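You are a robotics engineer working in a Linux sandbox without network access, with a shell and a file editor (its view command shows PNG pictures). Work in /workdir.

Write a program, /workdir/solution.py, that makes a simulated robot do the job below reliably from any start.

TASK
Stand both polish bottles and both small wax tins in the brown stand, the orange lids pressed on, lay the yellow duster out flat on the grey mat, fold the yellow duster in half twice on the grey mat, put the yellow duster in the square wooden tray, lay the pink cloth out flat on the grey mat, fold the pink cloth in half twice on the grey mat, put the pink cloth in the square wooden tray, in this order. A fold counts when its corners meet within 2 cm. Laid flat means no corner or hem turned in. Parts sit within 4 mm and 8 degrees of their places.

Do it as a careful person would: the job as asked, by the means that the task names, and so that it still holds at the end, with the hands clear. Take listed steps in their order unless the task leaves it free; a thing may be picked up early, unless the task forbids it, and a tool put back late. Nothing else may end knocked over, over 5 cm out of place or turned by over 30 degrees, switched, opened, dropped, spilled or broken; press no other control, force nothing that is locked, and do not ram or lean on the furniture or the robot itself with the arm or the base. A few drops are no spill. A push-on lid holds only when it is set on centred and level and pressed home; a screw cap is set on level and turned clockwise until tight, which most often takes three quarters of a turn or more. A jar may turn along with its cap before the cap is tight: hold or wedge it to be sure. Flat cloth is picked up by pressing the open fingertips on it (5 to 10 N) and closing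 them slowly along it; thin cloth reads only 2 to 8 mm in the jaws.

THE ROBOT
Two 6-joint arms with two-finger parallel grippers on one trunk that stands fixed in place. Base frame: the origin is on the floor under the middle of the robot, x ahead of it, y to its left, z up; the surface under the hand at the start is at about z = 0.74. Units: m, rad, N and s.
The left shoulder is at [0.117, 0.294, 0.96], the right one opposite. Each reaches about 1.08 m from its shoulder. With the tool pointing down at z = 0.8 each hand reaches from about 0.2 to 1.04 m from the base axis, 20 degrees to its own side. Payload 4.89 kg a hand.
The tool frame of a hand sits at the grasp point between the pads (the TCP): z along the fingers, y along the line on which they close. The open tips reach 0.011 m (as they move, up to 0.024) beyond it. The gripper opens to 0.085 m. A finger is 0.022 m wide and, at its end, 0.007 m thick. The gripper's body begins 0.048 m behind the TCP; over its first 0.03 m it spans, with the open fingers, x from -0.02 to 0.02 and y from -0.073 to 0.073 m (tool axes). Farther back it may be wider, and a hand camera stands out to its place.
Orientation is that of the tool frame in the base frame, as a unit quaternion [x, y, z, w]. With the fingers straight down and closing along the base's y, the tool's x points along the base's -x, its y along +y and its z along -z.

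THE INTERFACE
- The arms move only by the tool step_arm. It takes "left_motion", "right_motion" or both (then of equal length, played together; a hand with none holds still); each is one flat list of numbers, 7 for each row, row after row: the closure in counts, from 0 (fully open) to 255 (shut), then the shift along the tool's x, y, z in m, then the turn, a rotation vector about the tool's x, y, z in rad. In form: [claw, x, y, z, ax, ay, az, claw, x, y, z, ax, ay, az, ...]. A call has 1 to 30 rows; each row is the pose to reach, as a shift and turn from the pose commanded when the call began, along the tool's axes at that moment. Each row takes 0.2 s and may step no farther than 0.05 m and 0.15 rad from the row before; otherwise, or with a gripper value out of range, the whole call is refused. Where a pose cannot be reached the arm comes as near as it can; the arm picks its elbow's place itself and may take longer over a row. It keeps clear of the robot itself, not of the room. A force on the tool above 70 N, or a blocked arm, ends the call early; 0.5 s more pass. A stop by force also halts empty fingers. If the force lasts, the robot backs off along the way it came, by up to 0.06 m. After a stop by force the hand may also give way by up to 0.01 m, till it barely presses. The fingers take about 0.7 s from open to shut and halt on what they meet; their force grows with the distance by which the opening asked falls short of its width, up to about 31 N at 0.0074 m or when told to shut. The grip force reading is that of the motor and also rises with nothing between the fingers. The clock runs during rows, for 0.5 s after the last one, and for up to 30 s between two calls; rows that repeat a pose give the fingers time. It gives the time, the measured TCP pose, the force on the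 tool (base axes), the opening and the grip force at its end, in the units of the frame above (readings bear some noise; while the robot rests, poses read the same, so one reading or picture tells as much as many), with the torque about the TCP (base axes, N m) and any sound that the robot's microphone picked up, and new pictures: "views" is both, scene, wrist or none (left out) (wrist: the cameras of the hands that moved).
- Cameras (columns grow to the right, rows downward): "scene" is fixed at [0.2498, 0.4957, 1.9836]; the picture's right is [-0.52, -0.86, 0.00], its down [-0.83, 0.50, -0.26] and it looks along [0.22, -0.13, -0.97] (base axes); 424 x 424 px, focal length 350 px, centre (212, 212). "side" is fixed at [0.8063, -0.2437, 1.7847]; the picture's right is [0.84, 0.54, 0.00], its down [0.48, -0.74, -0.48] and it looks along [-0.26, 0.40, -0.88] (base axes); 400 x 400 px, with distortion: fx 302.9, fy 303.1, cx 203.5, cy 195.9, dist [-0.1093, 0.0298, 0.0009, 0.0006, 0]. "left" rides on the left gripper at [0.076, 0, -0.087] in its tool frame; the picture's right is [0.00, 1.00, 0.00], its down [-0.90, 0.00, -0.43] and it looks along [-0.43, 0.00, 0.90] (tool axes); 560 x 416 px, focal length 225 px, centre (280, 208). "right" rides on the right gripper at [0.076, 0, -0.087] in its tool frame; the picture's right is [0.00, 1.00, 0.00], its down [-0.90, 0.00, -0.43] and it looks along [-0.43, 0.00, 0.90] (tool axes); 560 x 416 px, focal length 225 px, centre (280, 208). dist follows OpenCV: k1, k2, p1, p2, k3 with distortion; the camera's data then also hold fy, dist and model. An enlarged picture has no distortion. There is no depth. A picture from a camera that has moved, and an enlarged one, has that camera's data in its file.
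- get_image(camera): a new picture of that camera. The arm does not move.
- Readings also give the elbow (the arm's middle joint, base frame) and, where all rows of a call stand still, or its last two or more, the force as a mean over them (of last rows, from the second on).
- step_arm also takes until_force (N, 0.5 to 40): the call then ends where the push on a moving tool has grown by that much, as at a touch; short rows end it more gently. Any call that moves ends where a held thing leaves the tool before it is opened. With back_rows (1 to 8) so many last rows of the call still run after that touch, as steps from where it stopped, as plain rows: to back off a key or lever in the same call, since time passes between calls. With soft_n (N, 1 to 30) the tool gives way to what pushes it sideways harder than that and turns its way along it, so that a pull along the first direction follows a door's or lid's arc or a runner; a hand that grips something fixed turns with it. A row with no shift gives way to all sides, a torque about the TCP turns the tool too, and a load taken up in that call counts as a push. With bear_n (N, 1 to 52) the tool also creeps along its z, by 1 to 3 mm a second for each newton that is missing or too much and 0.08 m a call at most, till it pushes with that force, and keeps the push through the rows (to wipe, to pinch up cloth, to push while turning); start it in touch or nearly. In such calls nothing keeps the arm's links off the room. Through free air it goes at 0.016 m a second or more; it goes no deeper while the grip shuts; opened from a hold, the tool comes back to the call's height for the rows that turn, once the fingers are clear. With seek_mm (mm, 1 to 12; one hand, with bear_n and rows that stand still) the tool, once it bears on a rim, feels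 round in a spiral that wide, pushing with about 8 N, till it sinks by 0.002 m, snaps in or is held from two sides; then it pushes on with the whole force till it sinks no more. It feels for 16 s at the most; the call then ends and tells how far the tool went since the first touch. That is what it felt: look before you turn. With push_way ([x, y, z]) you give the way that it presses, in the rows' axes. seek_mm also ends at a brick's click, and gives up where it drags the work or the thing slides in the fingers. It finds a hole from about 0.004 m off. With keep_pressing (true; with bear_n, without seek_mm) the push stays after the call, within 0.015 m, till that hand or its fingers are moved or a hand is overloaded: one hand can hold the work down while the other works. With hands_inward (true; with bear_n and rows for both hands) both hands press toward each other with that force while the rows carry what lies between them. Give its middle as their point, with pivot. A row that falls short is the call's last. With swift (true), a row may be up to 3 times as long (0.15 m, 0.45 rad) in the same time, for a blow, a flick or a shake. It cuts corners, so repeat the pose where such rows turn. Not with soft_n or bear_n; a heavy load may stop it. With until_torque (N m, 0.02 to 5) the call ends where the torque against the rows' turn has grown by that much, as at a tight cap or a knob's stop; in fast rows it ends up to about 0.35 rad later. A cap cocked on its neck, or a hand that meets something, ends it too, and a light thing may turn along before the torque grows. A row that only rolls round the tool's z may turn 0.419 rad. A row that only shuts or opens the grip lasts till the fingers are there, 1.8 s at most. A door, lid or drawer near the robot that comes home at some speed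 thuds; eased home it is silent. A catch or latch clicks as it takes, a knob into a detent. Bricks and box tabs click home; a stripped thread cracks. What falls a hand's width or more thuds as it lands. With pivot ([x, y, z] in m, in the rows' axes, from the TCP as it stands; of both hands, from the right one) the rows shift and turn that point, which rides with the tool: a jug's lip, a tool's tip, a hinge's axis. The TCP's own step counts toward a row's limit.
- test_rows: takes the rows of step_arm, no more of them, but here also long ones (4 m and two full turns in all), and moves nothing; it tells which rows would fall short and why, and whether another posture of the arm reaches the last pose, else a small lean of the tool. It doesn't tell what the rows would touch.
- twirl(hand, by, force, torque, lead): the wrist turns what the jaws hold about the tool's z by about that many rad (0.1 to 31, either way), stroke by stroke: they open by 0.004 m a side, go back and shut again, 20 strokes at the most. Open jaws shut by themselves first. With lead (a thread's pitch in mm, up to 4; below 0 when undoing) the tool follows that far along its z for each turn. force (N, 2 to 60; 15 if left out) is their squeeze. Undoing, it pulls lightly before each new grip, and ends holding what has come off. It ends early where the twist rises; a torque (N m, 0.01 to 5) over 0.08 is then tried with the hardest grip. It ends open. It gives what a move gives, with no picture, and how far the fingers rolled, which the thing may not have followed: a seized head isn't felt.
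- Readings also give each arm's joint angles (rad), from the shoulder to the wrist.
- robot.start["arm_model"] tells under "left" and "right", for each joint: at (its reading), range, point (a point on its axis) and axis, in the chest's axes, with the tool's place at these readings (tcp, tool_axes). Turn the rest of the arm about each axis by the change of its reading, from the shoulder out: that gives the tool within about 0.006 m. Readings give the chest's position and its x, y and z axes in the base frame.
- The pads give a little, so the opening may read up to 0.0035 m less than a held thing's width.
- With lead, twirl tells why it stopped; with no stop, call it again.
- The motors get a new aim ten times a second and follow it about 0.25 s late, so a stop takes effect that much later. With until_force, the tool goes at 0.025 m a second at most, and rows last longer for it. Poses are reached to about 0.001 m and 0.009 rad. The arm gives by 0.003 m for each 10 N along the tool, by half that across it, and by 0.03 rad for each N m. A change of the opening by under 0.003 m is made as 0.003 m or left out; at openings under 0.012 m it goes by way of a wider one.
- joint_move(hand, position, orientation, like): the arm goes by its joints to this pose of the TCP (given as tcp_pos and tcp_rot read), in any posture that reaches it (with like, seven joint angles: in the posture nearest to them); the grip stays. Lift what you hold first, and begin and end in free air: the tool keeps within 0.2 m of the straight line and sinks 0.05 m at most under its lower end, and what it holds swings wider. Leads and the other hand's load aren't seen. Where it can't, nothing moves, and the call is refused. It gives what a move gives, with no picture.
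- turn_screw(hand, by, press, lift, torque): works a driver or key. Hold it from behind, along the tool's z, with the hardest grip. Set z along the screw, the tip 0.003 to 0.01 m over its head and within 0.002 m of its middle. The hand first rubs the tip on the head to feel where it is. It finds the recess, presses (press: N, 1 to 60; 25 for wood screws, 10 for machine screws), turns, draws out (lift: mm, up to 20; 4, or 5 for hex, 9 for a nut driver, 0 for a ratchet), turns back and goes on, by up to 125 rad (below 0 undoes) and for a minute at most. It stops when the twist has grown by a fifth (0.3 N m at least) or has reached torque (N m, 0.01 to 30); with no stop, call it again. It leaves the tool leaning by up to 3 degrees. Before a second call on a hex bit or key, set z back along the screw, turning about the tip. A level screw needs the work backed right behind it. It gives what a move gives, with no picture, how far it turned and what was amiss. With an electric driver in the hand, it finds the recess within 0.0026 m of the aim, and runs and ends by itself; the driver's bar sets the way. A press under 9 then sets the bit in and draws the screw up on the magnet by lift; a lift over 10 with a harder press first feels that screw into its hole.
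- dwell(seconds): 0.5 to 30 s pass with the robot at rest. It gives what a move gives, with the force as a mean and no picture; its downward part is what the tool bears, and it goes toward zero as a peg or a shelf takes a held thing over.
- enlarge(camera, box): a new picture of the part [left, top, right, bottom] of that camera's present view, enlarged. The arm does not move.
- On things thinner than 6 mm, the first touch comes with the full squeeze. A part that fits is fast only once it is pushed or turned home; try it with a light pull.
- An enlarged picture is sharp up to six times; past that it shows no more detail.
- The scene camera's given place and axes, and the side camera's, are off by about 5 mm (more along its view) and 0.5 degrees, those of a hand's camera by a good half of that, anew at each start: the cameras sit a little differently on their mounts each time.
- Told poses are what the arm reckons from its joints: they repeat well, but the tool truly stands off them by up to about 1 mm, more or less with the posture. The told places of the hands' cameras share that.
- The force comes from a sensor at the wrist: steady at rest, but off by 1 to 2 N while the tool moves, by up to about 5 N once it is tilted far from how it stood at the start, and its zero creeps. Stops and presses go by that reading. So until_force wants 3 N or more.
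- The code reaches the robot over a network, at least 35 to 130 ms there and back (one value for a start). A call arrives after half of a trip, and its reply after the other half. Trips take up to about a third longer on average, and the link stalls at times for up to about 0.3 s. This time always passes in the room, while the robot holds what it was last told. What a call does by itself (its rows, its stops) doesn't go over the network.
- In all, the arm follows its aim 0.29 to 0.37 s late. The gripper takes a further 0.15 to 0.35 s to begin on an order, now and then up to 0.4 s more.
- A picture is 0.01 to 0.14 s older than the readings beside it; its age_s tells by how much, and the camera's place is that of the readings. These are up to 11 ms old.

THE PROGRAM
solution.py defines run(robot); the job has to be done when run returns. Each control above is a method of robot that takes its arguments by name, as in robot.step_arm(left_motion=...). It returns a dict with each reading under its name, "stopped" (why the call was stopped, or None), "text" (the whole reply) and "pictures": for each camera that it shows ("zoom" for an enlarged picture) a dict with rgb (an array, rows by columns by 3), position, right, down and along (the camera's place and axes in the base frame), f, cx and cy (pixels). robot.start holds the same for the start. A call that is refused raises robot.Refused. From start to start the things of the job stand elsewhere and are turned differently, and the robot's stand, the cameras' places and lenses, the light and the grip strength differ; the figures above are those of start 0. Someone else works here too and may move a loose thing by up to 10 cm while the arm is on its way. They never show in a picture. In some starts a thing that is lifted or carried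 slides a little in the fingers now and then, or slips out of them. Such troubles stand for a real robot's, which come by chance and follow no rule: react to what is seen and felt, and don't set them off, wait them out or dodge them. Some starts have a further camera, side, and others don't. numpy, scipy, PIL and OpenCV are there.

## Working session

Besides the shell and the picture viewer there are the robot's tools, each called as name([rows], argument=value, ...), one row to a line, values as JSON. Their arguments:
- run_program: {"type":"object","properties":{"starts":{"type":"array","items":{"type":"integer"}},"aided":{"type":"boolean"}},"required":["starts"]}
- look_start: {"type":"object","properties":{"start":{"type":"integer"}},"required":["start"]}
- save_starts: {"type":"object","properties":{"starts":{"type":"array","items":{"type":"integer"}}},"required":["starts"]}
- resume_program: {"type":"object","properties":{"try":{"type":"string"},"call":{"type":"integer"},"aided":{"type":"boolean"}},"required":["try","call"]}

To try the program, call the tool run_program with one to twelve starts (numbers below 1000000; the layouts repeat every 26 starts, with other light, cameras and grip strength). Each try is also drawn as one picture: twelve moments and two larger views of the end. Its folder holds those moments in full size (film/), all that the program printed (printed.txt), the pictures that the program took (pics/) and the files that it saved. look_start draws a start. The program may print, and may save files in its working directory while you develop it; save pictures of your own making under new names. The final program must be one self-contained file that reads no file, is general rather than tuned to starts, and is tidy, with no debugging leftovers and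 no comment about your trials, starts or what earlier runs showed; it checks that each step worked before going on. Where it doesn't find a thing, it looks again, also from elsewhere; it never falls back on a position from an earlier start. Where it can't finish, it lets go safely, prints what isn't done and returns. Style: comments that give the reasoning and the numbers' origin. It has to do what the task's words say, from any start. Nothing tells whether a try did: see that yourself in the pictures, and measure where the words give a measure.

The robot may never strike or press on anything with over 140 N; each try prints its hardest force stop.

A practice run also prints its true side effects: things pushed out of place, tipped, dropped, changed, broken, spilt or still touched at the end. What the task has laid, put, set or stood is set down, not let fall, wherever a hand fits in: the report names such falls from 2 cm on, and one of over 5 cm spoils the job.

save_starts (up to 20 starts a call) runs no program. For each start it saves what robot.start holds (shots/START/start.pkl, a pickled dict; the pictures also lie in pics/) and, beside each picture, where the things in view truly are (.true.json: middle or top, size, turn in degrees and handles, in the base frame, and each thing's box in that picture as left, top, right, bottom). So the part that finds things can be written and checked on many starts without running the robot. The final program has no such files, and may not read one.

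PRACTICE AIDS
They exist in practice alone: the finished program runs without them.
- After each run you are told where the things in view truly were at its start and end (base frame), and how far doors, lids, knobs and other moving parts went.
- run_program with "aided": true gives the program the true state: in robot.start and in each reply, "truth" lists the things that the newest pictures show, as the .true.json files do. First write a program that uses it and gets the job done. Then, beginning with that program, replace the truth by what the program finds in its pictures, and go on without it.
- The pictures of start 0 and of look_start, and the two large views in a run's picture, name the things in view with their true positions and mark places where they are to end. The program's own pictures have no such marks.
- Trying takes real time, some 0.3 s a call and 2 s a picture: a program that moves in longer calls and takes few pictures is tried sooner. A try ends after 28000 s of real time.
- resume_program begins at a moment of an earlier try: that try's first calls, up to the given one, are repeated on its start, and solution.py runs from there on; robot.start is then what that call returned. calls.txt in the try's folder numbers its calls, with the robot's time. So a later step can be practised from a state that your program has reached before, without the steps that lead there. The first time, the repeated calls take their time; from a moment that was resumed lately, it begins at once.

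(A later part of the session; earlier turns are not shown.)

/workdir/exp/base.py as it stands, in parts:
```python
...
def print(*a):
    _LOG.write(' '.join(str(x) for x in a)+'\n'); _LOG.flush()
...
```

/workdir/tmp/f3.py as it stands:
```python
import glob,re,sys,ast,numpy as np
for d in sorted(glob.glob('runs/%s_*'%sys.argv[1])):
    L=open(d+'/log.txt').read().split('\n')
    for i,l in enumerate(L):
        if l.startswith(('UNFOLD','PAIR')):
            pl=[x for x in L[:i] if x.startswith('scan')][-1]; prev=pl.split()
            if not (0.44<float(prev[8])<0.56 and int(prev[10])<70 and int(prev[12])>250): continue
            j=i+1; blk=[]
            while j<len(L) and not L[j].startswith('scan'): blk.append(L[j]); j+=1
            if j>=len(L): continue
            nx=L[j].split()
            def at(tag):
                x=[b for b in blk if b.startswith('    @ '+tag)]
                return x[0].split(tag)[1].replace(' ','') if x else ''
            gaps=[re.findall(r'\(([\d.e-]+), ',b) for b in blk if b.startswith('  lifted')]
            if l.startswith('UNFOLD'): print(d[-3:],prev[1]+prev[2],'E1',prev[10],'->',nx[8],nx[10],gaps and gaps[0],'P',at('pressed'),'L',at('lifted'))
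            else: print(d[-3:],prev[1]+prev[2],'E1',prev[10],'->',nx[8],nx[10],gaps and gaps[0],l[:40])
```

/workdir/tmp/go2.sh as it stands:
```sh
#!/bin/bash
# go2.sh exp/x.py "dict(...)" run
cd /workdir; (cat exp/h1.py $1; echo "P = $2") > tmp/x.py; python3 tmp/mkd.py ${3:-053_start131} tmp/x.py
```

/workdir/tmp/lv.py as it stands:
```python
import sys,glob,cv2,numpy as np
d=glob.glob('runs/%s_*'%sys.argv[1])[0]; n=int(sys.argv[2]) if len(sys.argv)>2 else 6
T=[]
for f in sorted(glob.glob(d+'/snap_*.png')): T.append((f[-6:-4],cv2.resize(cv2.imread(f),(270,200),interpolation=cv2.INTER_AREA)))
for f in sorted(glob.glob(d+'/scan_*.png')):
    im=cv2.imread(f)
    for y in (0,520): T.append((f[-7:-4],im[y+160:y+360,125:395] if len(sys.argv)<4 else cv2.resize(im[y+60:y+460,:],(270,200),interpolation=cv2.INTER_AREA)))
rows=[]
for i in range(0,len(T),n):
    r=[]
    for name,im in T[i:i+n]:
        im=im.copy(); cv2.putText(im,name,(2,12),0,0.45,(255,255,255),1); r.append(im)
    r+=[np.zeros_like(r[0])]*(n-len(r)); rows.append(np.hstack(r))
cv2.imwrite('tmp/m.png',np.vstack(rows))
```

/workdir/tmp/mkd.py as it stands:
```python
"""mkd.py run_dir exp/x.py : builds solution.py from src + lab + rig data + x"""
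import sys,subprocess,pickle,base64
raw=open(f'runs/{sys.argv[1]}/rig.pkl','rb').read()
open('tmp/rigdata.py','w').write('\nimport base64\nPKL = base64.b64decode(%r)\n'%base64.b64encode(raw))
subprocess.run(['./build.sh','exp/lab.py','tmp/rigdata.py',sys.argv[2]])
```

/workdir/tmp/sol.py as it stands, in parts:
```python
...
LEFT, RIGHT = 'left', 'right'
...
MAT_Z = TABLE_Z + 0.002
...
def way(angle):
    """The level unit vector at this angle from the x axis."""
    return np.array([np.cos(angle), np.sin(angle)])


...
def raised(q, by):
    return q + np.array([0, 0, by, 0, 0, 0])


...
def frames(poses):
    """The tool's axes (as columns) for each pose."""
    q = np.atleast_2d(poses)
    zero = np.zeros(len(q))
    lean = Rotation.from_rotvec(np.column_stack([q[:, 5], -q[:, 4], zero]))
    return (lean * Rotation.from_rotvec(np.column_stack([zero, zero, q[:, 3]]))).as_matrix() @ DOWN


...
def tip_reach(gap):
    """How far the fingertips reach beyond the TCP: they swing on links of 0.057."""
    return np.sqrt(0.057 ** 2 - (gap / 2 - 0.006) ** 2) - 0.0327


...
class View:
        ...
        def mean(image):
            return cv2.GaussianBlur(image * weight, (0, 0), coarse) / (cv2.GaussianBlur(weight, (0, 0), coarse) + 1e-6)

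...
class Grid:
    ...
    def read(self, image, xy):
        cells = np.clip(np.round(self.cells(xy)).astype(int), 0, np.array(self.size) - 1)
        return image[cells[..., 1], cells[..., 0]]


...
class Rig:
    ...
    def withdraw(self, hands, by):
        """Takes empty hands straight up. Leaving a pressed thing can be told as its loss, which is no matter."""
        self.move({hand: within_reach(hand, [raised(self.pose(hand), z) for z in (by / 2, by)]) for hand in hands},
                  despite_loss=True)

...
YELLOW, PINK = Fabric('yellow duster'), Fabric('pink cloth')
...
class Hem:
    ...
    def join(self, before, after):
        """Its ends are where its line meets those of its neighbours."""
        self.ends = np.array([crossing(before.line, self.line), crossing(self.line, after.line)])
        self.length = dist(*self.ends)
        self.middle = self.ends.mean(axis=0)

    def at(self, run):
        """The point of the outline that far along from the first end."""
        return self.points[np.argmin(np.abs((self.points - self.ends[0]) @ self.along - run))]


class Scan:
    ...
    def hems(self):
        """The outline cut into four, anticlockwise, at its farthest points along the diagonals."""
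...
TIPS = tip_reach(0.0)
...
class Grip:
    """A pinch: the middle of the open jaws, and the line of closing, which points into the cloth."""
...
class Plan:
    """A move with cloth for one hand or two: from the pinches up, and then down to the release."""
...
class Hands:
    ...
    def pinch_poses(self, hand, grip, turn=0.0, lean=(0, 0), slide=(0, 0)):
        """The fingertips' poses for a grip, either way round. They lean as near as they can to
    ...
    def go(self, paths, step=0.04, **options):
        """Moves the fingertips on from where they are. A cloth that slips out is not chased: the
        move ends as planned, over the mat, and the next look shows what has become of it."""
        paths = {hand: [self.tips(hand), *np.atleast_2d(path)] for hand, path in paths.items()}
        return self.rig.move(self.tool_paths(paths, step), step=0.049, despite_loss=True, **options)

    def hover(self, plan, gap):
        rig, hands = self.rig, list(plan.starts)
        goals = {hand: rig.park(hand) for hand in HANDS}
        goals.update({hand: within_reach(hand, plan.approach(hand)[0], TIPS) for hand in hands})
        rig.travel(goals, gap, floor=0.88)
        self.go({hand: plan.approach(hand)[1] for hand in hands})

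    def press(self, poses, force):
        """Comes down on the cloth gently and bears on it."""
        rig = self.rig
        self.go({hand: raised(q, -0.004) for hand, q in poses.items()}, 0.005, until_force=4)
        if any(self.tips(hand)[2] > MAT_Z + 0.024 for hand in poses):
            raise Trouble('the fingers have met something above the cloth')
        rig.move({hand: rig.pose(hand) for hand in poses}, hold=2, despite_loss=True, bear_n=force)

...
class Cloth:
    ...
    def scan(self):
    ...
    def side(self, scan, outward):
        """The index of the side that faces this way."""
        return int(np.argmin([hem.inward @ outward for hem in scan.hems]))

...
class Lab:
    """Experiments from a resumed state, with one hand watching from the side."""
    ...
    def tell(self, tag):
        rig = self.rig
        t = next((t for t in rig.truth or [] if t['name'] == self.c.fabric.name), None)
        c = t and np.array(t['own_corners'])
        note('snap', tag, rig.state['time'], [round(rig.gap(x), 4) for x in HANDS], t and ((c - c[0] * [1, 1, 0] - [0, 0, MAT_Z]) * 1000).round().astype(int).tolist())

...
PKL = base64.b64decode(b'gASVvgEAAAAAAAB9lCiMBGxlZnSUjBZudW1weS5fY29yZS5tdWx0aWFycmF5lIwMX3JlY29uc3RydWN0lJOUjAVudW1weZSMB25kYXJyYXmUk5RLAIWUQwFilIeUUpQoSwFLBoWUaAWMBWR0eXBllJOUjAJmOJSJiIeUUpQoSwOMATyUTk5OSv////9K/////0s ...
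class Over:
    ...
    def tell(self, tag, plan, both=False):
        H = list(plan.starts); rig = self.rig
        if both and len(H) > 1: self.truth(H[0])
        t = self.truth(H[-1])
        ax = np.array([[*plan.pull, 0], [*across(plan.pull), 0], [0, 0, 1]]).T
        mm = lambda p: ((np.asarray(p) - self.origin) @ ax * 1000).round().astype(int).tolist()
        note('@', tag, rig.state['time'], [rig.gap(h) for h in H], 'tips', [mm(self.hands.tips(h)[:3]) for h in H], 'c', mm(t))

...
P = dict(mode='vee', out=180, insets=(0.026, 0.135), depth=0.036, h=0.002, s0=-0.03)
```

View /workdir/tmp/m.png

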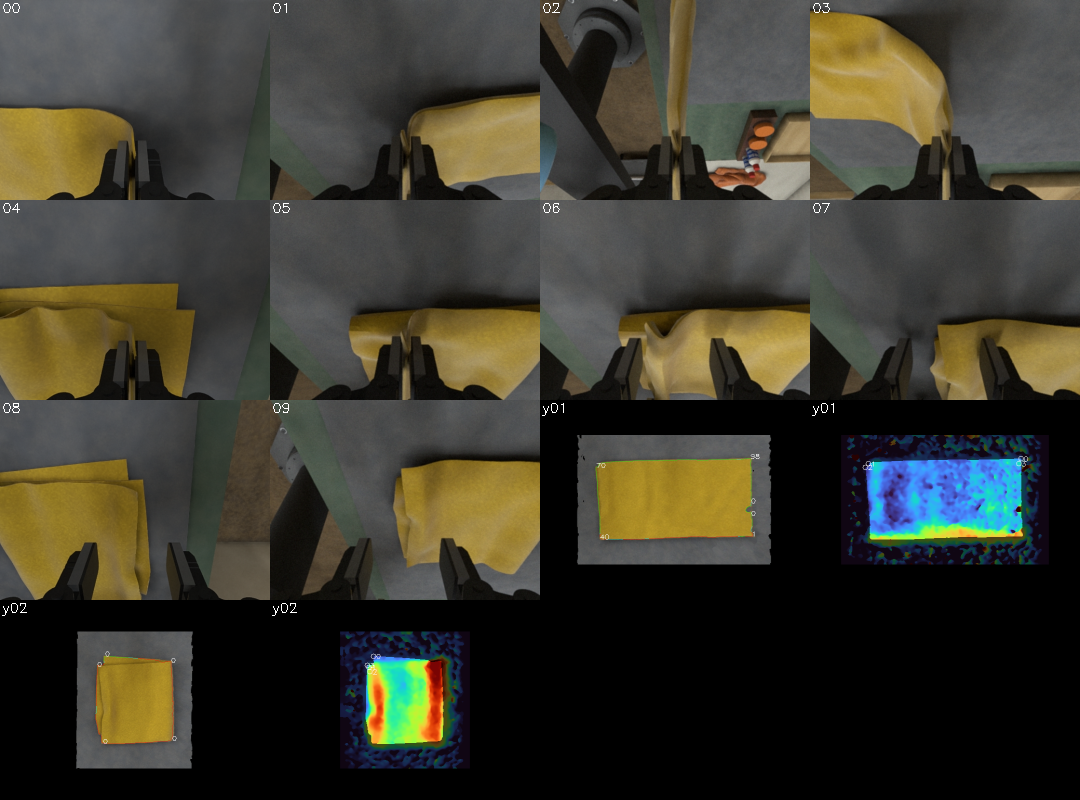

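```bash
cd /workdir; cat > exp/h5.py <<'E'


class Crease(Over):
    def crease(self, scan, outward, S):
        c, hands, rig = self.c, self.hands, self.rig
        hem = scan.hems[c.side(scan, outward)]
        first = True
        for share in S['at']:
            gap = S.get('gap', 0.05)
            run = gap / 2 + 0.012 + share * (hem.length - gap - 0.024)
            xy = (hem.at(run - gap / 2) + hem.at(run + gap / 2)) / 2 + S.get('inset', 0.002) * hem.inward
            grip = Grip(xy, hem.along, gap, S.get('force', 12))
            q = min(hands.pinch_poses(LEFT, grip), key=lambda q: frames(q)[0][:2, 0] @ hem.inward + np.linalg.norm(q[4:]))
            plan = Plan({LEFT: grip}, {LEFT: q}, {}, {}, hem.inward)
            if first: hands.hover(plan, gap); self.origin = np.r_[scan.hems[c.side(scan, -outward)].middle, MAT_Z]
            else: hands.go({LEFT: raised(q, 0.03)})
            first = False
            hands.press({LEFT: raised(q, tip_reach(gap) - TIPS)}, grip.force)
            self.tell('pressed', plan)
            rig.withdraw([LEFT], 0.04)
        self.tell('gone', plan)


def run(robot):
    L = Lab(robot, PKL, YELLOW, P.get('place', (0.575, 0.385))); rig, hands, c = L.rig, L.hands, L.c
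    o = Crease(L)
    for out, S in P['creases']:
        o.crease(c.scan(), way(np.radians(out)), S)
    c.scan()
E
tmp/go2.sh exp/h5.py "dict(creases=[(90, dict(at=(0.5, 0, 1)))])" 037_start113
```

```text
(no output)
```

resume_program(try="037_start113", call=267, aided=true)

```text
start 113: the program ran to its end; ended at 503 s after 36 calls; force stops 0; side effects: none; picture: runs/061_start113/film.png
truly, at the start (base frame, m): small wax tin middle [0.36, 0.072, 0.758], turned 33.0 degrees; polish bottle middle [0.481, 0.022, 0.783], turned -169.0 degrees; small wax tin middle [0.563, 0.095, 0.758], turned -160.0 degrees; polish bottle middle [0.541, -0.034, 0.783], turned -99.0 degrees; orange tin lid middle [0.469, 0.096, 0.747], turned 127.0 degrees; orange tin lid middle [0.432, -0.102, 0.747], turned 65.0 degrees; yellow duster middle [0.475, 0.861, 0.761], its own corners [[0.472, 0.739, 0.743], [0.523, 0.826, 0.741], [0.427, 0.95, 0.755], [0.488, 0.778, 0.763]], 19% lying open; grey mat top [0.655, 0.405, 0.742], turned -90.0 degrees; cloth tray top [0.831, -0.023, 0.747], turned -90.0 degrees; pink cloth middle [0.726, 0.82, 0.763], its own corners [[0.723, 0.935, 0.751], [0.726, 0.842, 0.741], [0.691, 0.797, 0.767], [0.702, 0.894, 0.742]], 24% lying open; brown polish stand middle [0.64, -0.006, 0.755], turned -90.0 degrees; square wooden tray middle [0.831, -0.023, 0.757], turned -90.0 degrees
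truly, at the end (base frame, m): small wax tin middle [0.641, 0.086, 0.772], turned 33.0 degrees; polish bottle middle [0.641, -0.048, 0.797], turned -170.0 degrees; small wax tin middle [0.641, 0.016, 0.772], turned -82.0 degrees; polish bottle middle [0.64, -0.106, 0.797], turned -103.0 degrees; orange tin lid middle [0.642, 0.016, 0.787], turned 125.0 degrees; orange tin lid middle [0.641, 0.086, 0.786], turned 68.0 degrees; yellow duster middle [0.577, 0.386, 0.745], its own corners [[0.724, 0.304, 0.745], [0.43, 0.314, 0.745], [0.424, 0.321, 0.746], [0.72, 0.313, 0.743]], 52% lying open; grey mat top [0.655, 0.405, 0.742], turned -90.0 degrees; cloth tray top [0.831, -0.023, 0.747], turned -90.0 degrees; pink cloth middle [0.726, 0.82, 0.763], its own corners [[0.723, 0.935, 0.751], [0.726, 0.842, 0.741], [0.691, 0.797, 0.767], [0.702, 0.894, 0.742]], 24% lying open; brown polish stand middle [0.64, -0.006, 0.755], turned -90.0 degrees; square wooden tray middle [0.831, -0.023, 0.757], turned -90.0 degrees; orange t-shirt middle [0.605, -0.344, 0.752], its own corners (two of the hem, then the upper outer ends) [[0.411, -0.341, 0.745], [0.407, -0.354, 0.765], [0.559, -0.426, 0.759], [0.554, -0.264, 0.759]], the middle of its top edge [0.715, -0.358, 0.759], 37% lying open
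```

```bash
cd /workdir; cat runs/061_*/log.txt; python3 tmp/lv.py 061 4 x
```

```text
scan y 1 468.0 16 area 0.0461 open 0.51 e1 11 e2 300 [0.92, 0.54, 0.21, 0.53] [[0.724, 0.304, 0.745], [0.43, 0.314, 0.745], [0.424, 0.321, 0.745], [0.72, 0.314, 0.743]]
@ pressed 478.0 [0.0508] tips [[-153, 1, -2]] c [[-1, 150, 3], [-3, -144, 3], [-10, -150, 4], [-11, 146, 1]]
@ pressed 484.2 [0.0512] tips [[-154, 110, -2]] c [[-1, 150, 3], [-3, -144, 3], [-10, -150, 4], [-11, 146, 1]]
@ pressed 491.4 [0.0508] tips [[-154, -107, -1]] c [[-1, 150, 3], [-4, -143, 3], [-10, -150, 4], [-10, 146, 1]]
@ gone 492.6 [0.0504] tips [[-153, -107, 35]] c [[-1, 150, 3], [-3, -144, 3], [-10, -150, 4], [-10, 146, 1]]
scan y 2 503.1 99 area 0.0463 open 0.52 e1 10 e2 300 [1.0, 0.16, 0.13, 0.25] [[0.724, 0.304, 0.745], [0.43, 0.314, 0.745], [0.424, 0.321, 0.746], [0.72, 0.313, 0.743]]
```

View /workdir/tmp/m.png

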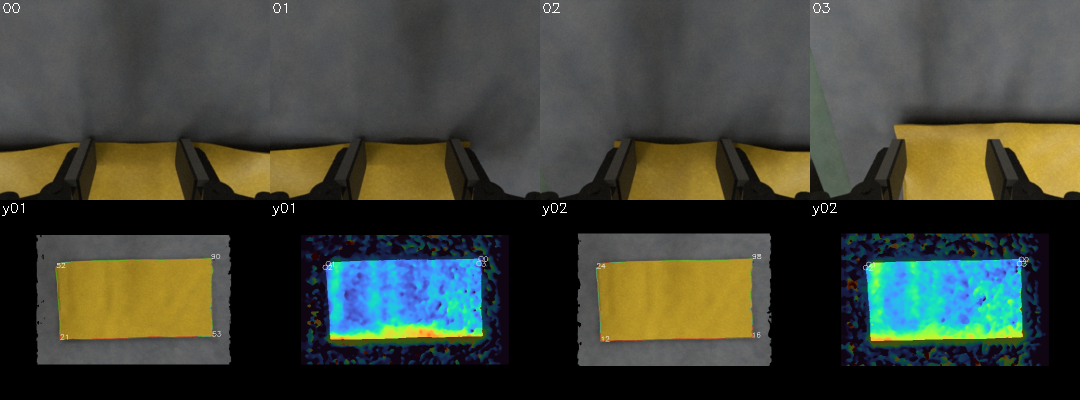

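```bash
cd /workdir; cat > tmp/g3.py <<'E'
import sys,glob,re,ast,numpy as np
for d in sorted(glob.glob('runs/%s_*'%sys.argv[1])):
    L=open(d+'/log.txt').read().replace('array','').split('\n'); last=None
    for i,l in enumerate(L):
        if l.startswith('scan'): last=l
        if l.startswith('STOW'):
            j=next((k for k in range(i+1,len(L)) if L[k].startswith('scan')),None)
            if j is None: continue
            seg=L[i:j]
            C=lambda s: np.array(ast.literal_eval(s[s.index('[['):]))
            g=lambda t: next((C(s) for s in seg if s.startswith('    @ '+t)),None)
            lif=next((s for s in seg if s.startswith('  lifted')),'')
            a,u,b=g('pressed'),g('up'),g('opened')
            if u is None: print(d[-3:],'miss',lif[9:]); continue
            o=np.argsort(a[:,2]); f=lambda m,sw=False: ' '.join('%3d,%3d'%tuple(x) for x in ((m-m.mean(0))[o][:,[2,1] if sw else [0,1]]).round())
            print(d[-3:],last.split()[1],l.split()[1],lif.split('(')[1].split(',')[0],'|',f(a),'|',f(u,True),'|',f(b),'| z',a[o,2],((C(L[j])[o,2]-.747)*1000).round().astype(int))
E
python3 tmp/g3.py 053
```

```text
121 y 0.028 0.0036 |   0,  1   8, -1 -10,  1   4, -1 |  -4, -1   7, -2  -8, -5   6,  7 |  -8,  1  15,-10  -8, -1   0, 10 | z [ 2  2  3 11] [ 1  3  3 10]
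121 p 0.028 0.0032 | -10, -4  -4,  1   6, -2   8,  5 |  -8, -4  -6,  4  -2, -6  16,  6 |  -7, -8  -3,  2   7,  3   3,  4 | z [ 2  2  2 16] [ 2  1  7 31]
122 y 0.025 0.004 | -17,  3  13, -8  -2,  7   6, -3 | -17, -4  16, -7 -12, 18  14, -6 | -18,-12   3, -8  18, 22  -2, -4 | z [2 2 2 6] [1 4 1 8]
122 p 0.028 0.0036 |  11, -3  -5, -2  -1,  1  -5,  3 |   4,  3  -6, -6  10, -1  -8,  3 |   6,  2  -4, -2   4, -4  -8,  4 | z [3 3 9 9] [ 8  8 15 18]
123 y 0.028 0.0036 | -12, -9  23,  1  -2, 15  -9, -8 | -10,-12   6,  2  -2,  6   5,  4 |  -6,-15  22, -2  -8, 15  -8,  3 | z [3 3 6 6] [1 1 3 6]
124 miss 991.8 [(0.0023, 25.5)]
124 y 0.027 0.0031 |  -3,  2 -13,  3  -2, 16  18,-21 | -15, 16  -7, -4   4,  8  19,-20 |  10, 20 -16, -6  -4, 10   8,-24 | z [ 3  7  7 15] [ 1  1  4 18]
124 miss 1369.3 [(0.0021, 24.6)]
125 miss 911.8 [(0.002, 33.1)]
125 miss 949.0 [(0.0023, 32.7)]
125 y 0.029 0.0036 |  10, -5  -8, -1  -8,  6   5,  0 |  -6,  1  -6, -8  -7, -2  18,  9 |   1, 10  -4, -1 -12,  8  15,-17 | z [ 3  3  9 18] [ 1  1  9 14]
126 y 0.028 0.0035 |   8,  1  -2,  1   1, -3  -8,  2 |   1,-14  -5, -3   6,  8  -1, 10 |   9, -4  -7,  0  -3, -3   0,  7 | z [ 2  4  7 13] [ 1  2 10 19]
127 miss 625.3 [(0.002, 30.5)]
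131 y 0.028 0.0029 |  -6, -1  14, 11 -10, -2   2, -8 |  -6,  9   2,  6 -10,  9  16,-23 |  -7,  4  11, 10 -11,  8   6,-22 | z [3 3 7 9] [1 1 8 5]
136 y 0.028 0.0107 |  -1, -1   5, -4  -6,  1   3,  3 |  24,-36 -36, 34 -36, 50  47,-48 | -21,-50  25, 40   2, 60  -5,-49 | z [ 2  8 11 17] [ 1  1  1 10]
136 p 0.028 0.0032 |  15, -5  -7, -3  -5,  9  -2,  0 |  -6, 14 -10, -1   0, -3  16,-10 |   8, 21 -12, -7  -7,  4  11,-18 | z [ 2  2 14 19] [ 2  1 14 14]
```

```bash
cd /workdir; cat exp/f3.py | head -12; cat runs/050_*/log.txt | head -3 | cut -c1-250; sed -n 110,172p src/10_arms.py; grep -n "LAYOUT\|mats" tmp/t22.py | head; cat tmp/t22.py | head -30
```

```text
def run(robot):
    L = Lab(robot, PKL, YELLOW, (0.552, 0.285)); rig, hands, c = L.rig, L.hands, L.c
    V.update(P)
    def truth(h=LEFT):
        im = rig.look(h, [110, 60, 450, 312]).rgb[:, :, ::-1]
        cv2.imwrite('snap_%02d.png' % L.n, im); L.n += 1
        return np.array(next(t for t in rig.truth if t['name'] == c.fabric.name)['own_corners'])
    def tell(tag, plan):
        H = list(plan.starts); t = truth(H[-1])
        mid = np.mean([hands.tips(h)[:3] for h in H], axis=0)
scan y 1 528.5 157 area 0.0235 open 0.27 e1 11 e2 21 [0.28, 0.0, 0.0, 0.05] [[0.625, 0.205, 0.749], [0.616, 0.21, 0.745], [0.628, 0.214, 0.743], [0.633, 0.222, 0.747]]
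{'then': [{'kind': 'corner', 'depth': 0.04, 'gap': 0.048}]}
  plans 26 0.07
        """Clearance to the two walls that meet at corner, to boxes and, fingers aside, to the bench."""
        gaps = [(corner - self.centres[:, :, :2]).min(axis=2) - self.RADII,
                self.centres[:, 3:, 2] - self.RADII[3:] - TABLE_Z]
        for low, high in boxes:
            outside = np.maximum(np.maximum(low - self.centres, self.centres - high), 0)
            gaps.append(np.linalg.norm(outside, axis=2) - self.RADII)
        return np.hstack(gaps).min(axis=1)

    def gap_to(self, other):
        """Clearance to the other arm, pose by pose (either may hold a single pose)."""
        d = np.linalg.norm(self.centres[:, :, None] - other.centres[:, None], axis=-1)
        return (d - self.RADII[:, None] - self.RADII).min(axis=(1, 2))


def tip_reach(gap):
    """How far the fingertips reach beyond the TCP: they swing on links of 0.057."""
    return np.sqrt(0.057 ** 2 - (gap / 2 - 0.006) ** 2) - 0.0327


def backed(poses, by):
    """The poses drawn back along the fingers: from where the tips are to be to where the TCP is."""
    q = np.array(poses, float)
    q[..., :3] -= by * frames(q)[:, :, 2].reshape(q[..., :3].shape)
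    return q


def within_reach(hand, poses, back=0.0):
    """The poses, each leaned along the arm by the least angle that brings it into reach.

    With back, they give a point that far beyond the TCP, and the TCP's poses are returned.
    """
    q = np.array(np.atleast_2d(poses), float)
    ahead = way(heading(hand, q)).T
    for _ in range(45):
        span = Posture(hand, backed(q, back)).span
        step = 0.02 * ((span > SPAN[1] - 0.003).astype(float) - (span < SPAN[0] + 0.003))
        if not step.any():
            break
        q[:, 4:6] += step[:, None] * ahead
    return backed(q if np.ndim(poses) == 2 else q[0], back)


def blend(paths, step=0.045):
    """Fills in waypoints, for all hands alike, till each step is short enough for one row."""
    paths = {hand: np.array(path, float) for hand, path in paths.items()}
    dense = {hand: [] for hand in paths}
    for i in range(1, len(next(iter(paths.values())))):
        count = 1
        for path in paths.values():
            d = path[i] - path[i - 1]
            turn = abs(d[3]) + np.hypot(d[4], d[5])
            count = max(count, int(np.ceil(max(np.linalg.norm(d[:3]) / step, turn / 0.14))))
        for hand, path in paths.items():
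            dense[hand] += list(np.linspace(path[i - 1], path[i], count + 1)[1:])
    return {hand: np.array(rows) for hand, rows in dense.items()}


def thin_out(path, step):
    """Waypoints along the same path, evenly spaced; a radian of turn counts as 0.15 m."""
    path = np.array(path)
    run = np.r_[0, np.cumsum(np.linalg.norm(np.diff(path[:, :4], axis=0) * [1, 1, 1, 0.15], axis=1))]
    marks = np.linspace(0, run[-1], int(run[-1] / step) + 2)
    return np.column_stack([np.interp(marks, run, column) for column in path.T])
from fake import *
import traceback
out=[]
sol.note=lambda *a: out.append(' '.join(map(str,a))) if not str(a[0]).startswith(('  bear','  shut','  lifted','  laid','  ironed','  stretch','  !!','  plans')) else None
class P: pass
for s in map(int,sys.argv[1:]):
    mat=matof(s); print('==',s,mat)
    for rep in range(1):
        rig=rig_for(mat); tray=Tray(rig); tray.middle,tray.along=mat+[0.18,-0.415],way(1.5)
        tray.find=lambda: rig.travel({LEFT: rig.park(LEFT), RIGHT: rig.vantage(RIGHT, tray.middle, 0.42, heading(RIGHT, tray.middle))}, JAW, hold=2)
        tray.seen_in=lambda *a: False
        v=P(); v.picture=None; rig.look=lambda *a: v; rig.grey={RIGHT:0}; rig.truth=[]
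        h=Hands(rig); h.chance=np.random.default_rng(s)
        c=Cloth(rig,h,tray,PINK); out.clear(); T=time.time()
        try:
            sc=synth(c.site,0.292,0.313,0.05+rep*np.pi/2)
            c.fold_once(sc)
            if c.open_side is None: raise Trouble('no fold1')
            y=bearing(c.open_side); sc=synth(c.place,0.158,0.293,y)
            c.fold_again(sc)
            sc=synth(c.place,0.148,0.158,bearing(c.ridge_side))
            out.append('onmat %s %s'%(c.on_mat(sc.outline),(c.place-mat).round(2)))
            c.stow(sc)
        except Trouble as e: out.append('TROUBLE %s'%e)
        except Exception: traceback.print_exc()
        print('  ',' | '.join(x.strip().replace('array','') for x in out),'%.1fs'%(time.time()-T))
```

```bash
cd /workdir; ls; wc -l src/*; cat build.sh; cat tmp/go2.sh; ls exp; ls runs | tail -8
```

```text
__pycache__
build.sh
exp
log.txt
old
over_p00.pkl
pics
runs
shots
solution.py
src
start0
tmp
    70 src/00_head.py
   172 src/10_arms.py
   186 src/20_camera.py
   276 src/30_rig.py
   339 src/40_parts.py
   264 src/50_scan.py
   306 src/55_hands.py
   541 src/60_cloth.py
    32 src/90_run.py
  2186 total
#!/bin/bash
# ./build.sh exp/x.py : dev build with that main;  ./build.sh dev : real main with logs;  ./build.sh final
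cd /workdir
case "$1" in
 final) cat src/*.py | grep -v '# dev$' | python3 -c "
import sys,re
s=sys.stdin.read(); s=re.sub(r'\n{4,}','\n\n\n',s); print(s.rstrip())" > solution.py ;;
 dev) cat src/*.py > solution.py ;;
 *) cat src/*.py "$@" > solution.py ;;
esac
python3 -m py_compile solution.py && cp solution.py tmp/sol.py
#!/bin/bash
# go2.sh exp/x.py "dict(...)" run
cd /workdir; (cat exp/h1.py $1; echo "P = $2") > tmp/x.py; python3 tmp/mkd.py ${3:-053_start131} tmp/x.py
base.py
c1.py
c2.py
c3.py
d1.py
d2.py
d3.py
d4.py
e1.py
e2.py
e3.py
e4.py
e5.py
e6.py
e7.py
e8.py
e9.py
f1.py
f2.py
f3.py
h1.py
h2.py
h3.py
h4.py
h5.py
lab.py
q.py
s1.py
s2.py
s3.py
054_start131
055_start113
056_start113
057_start113
058_start113
059_start113
060_start113
061_start113
```

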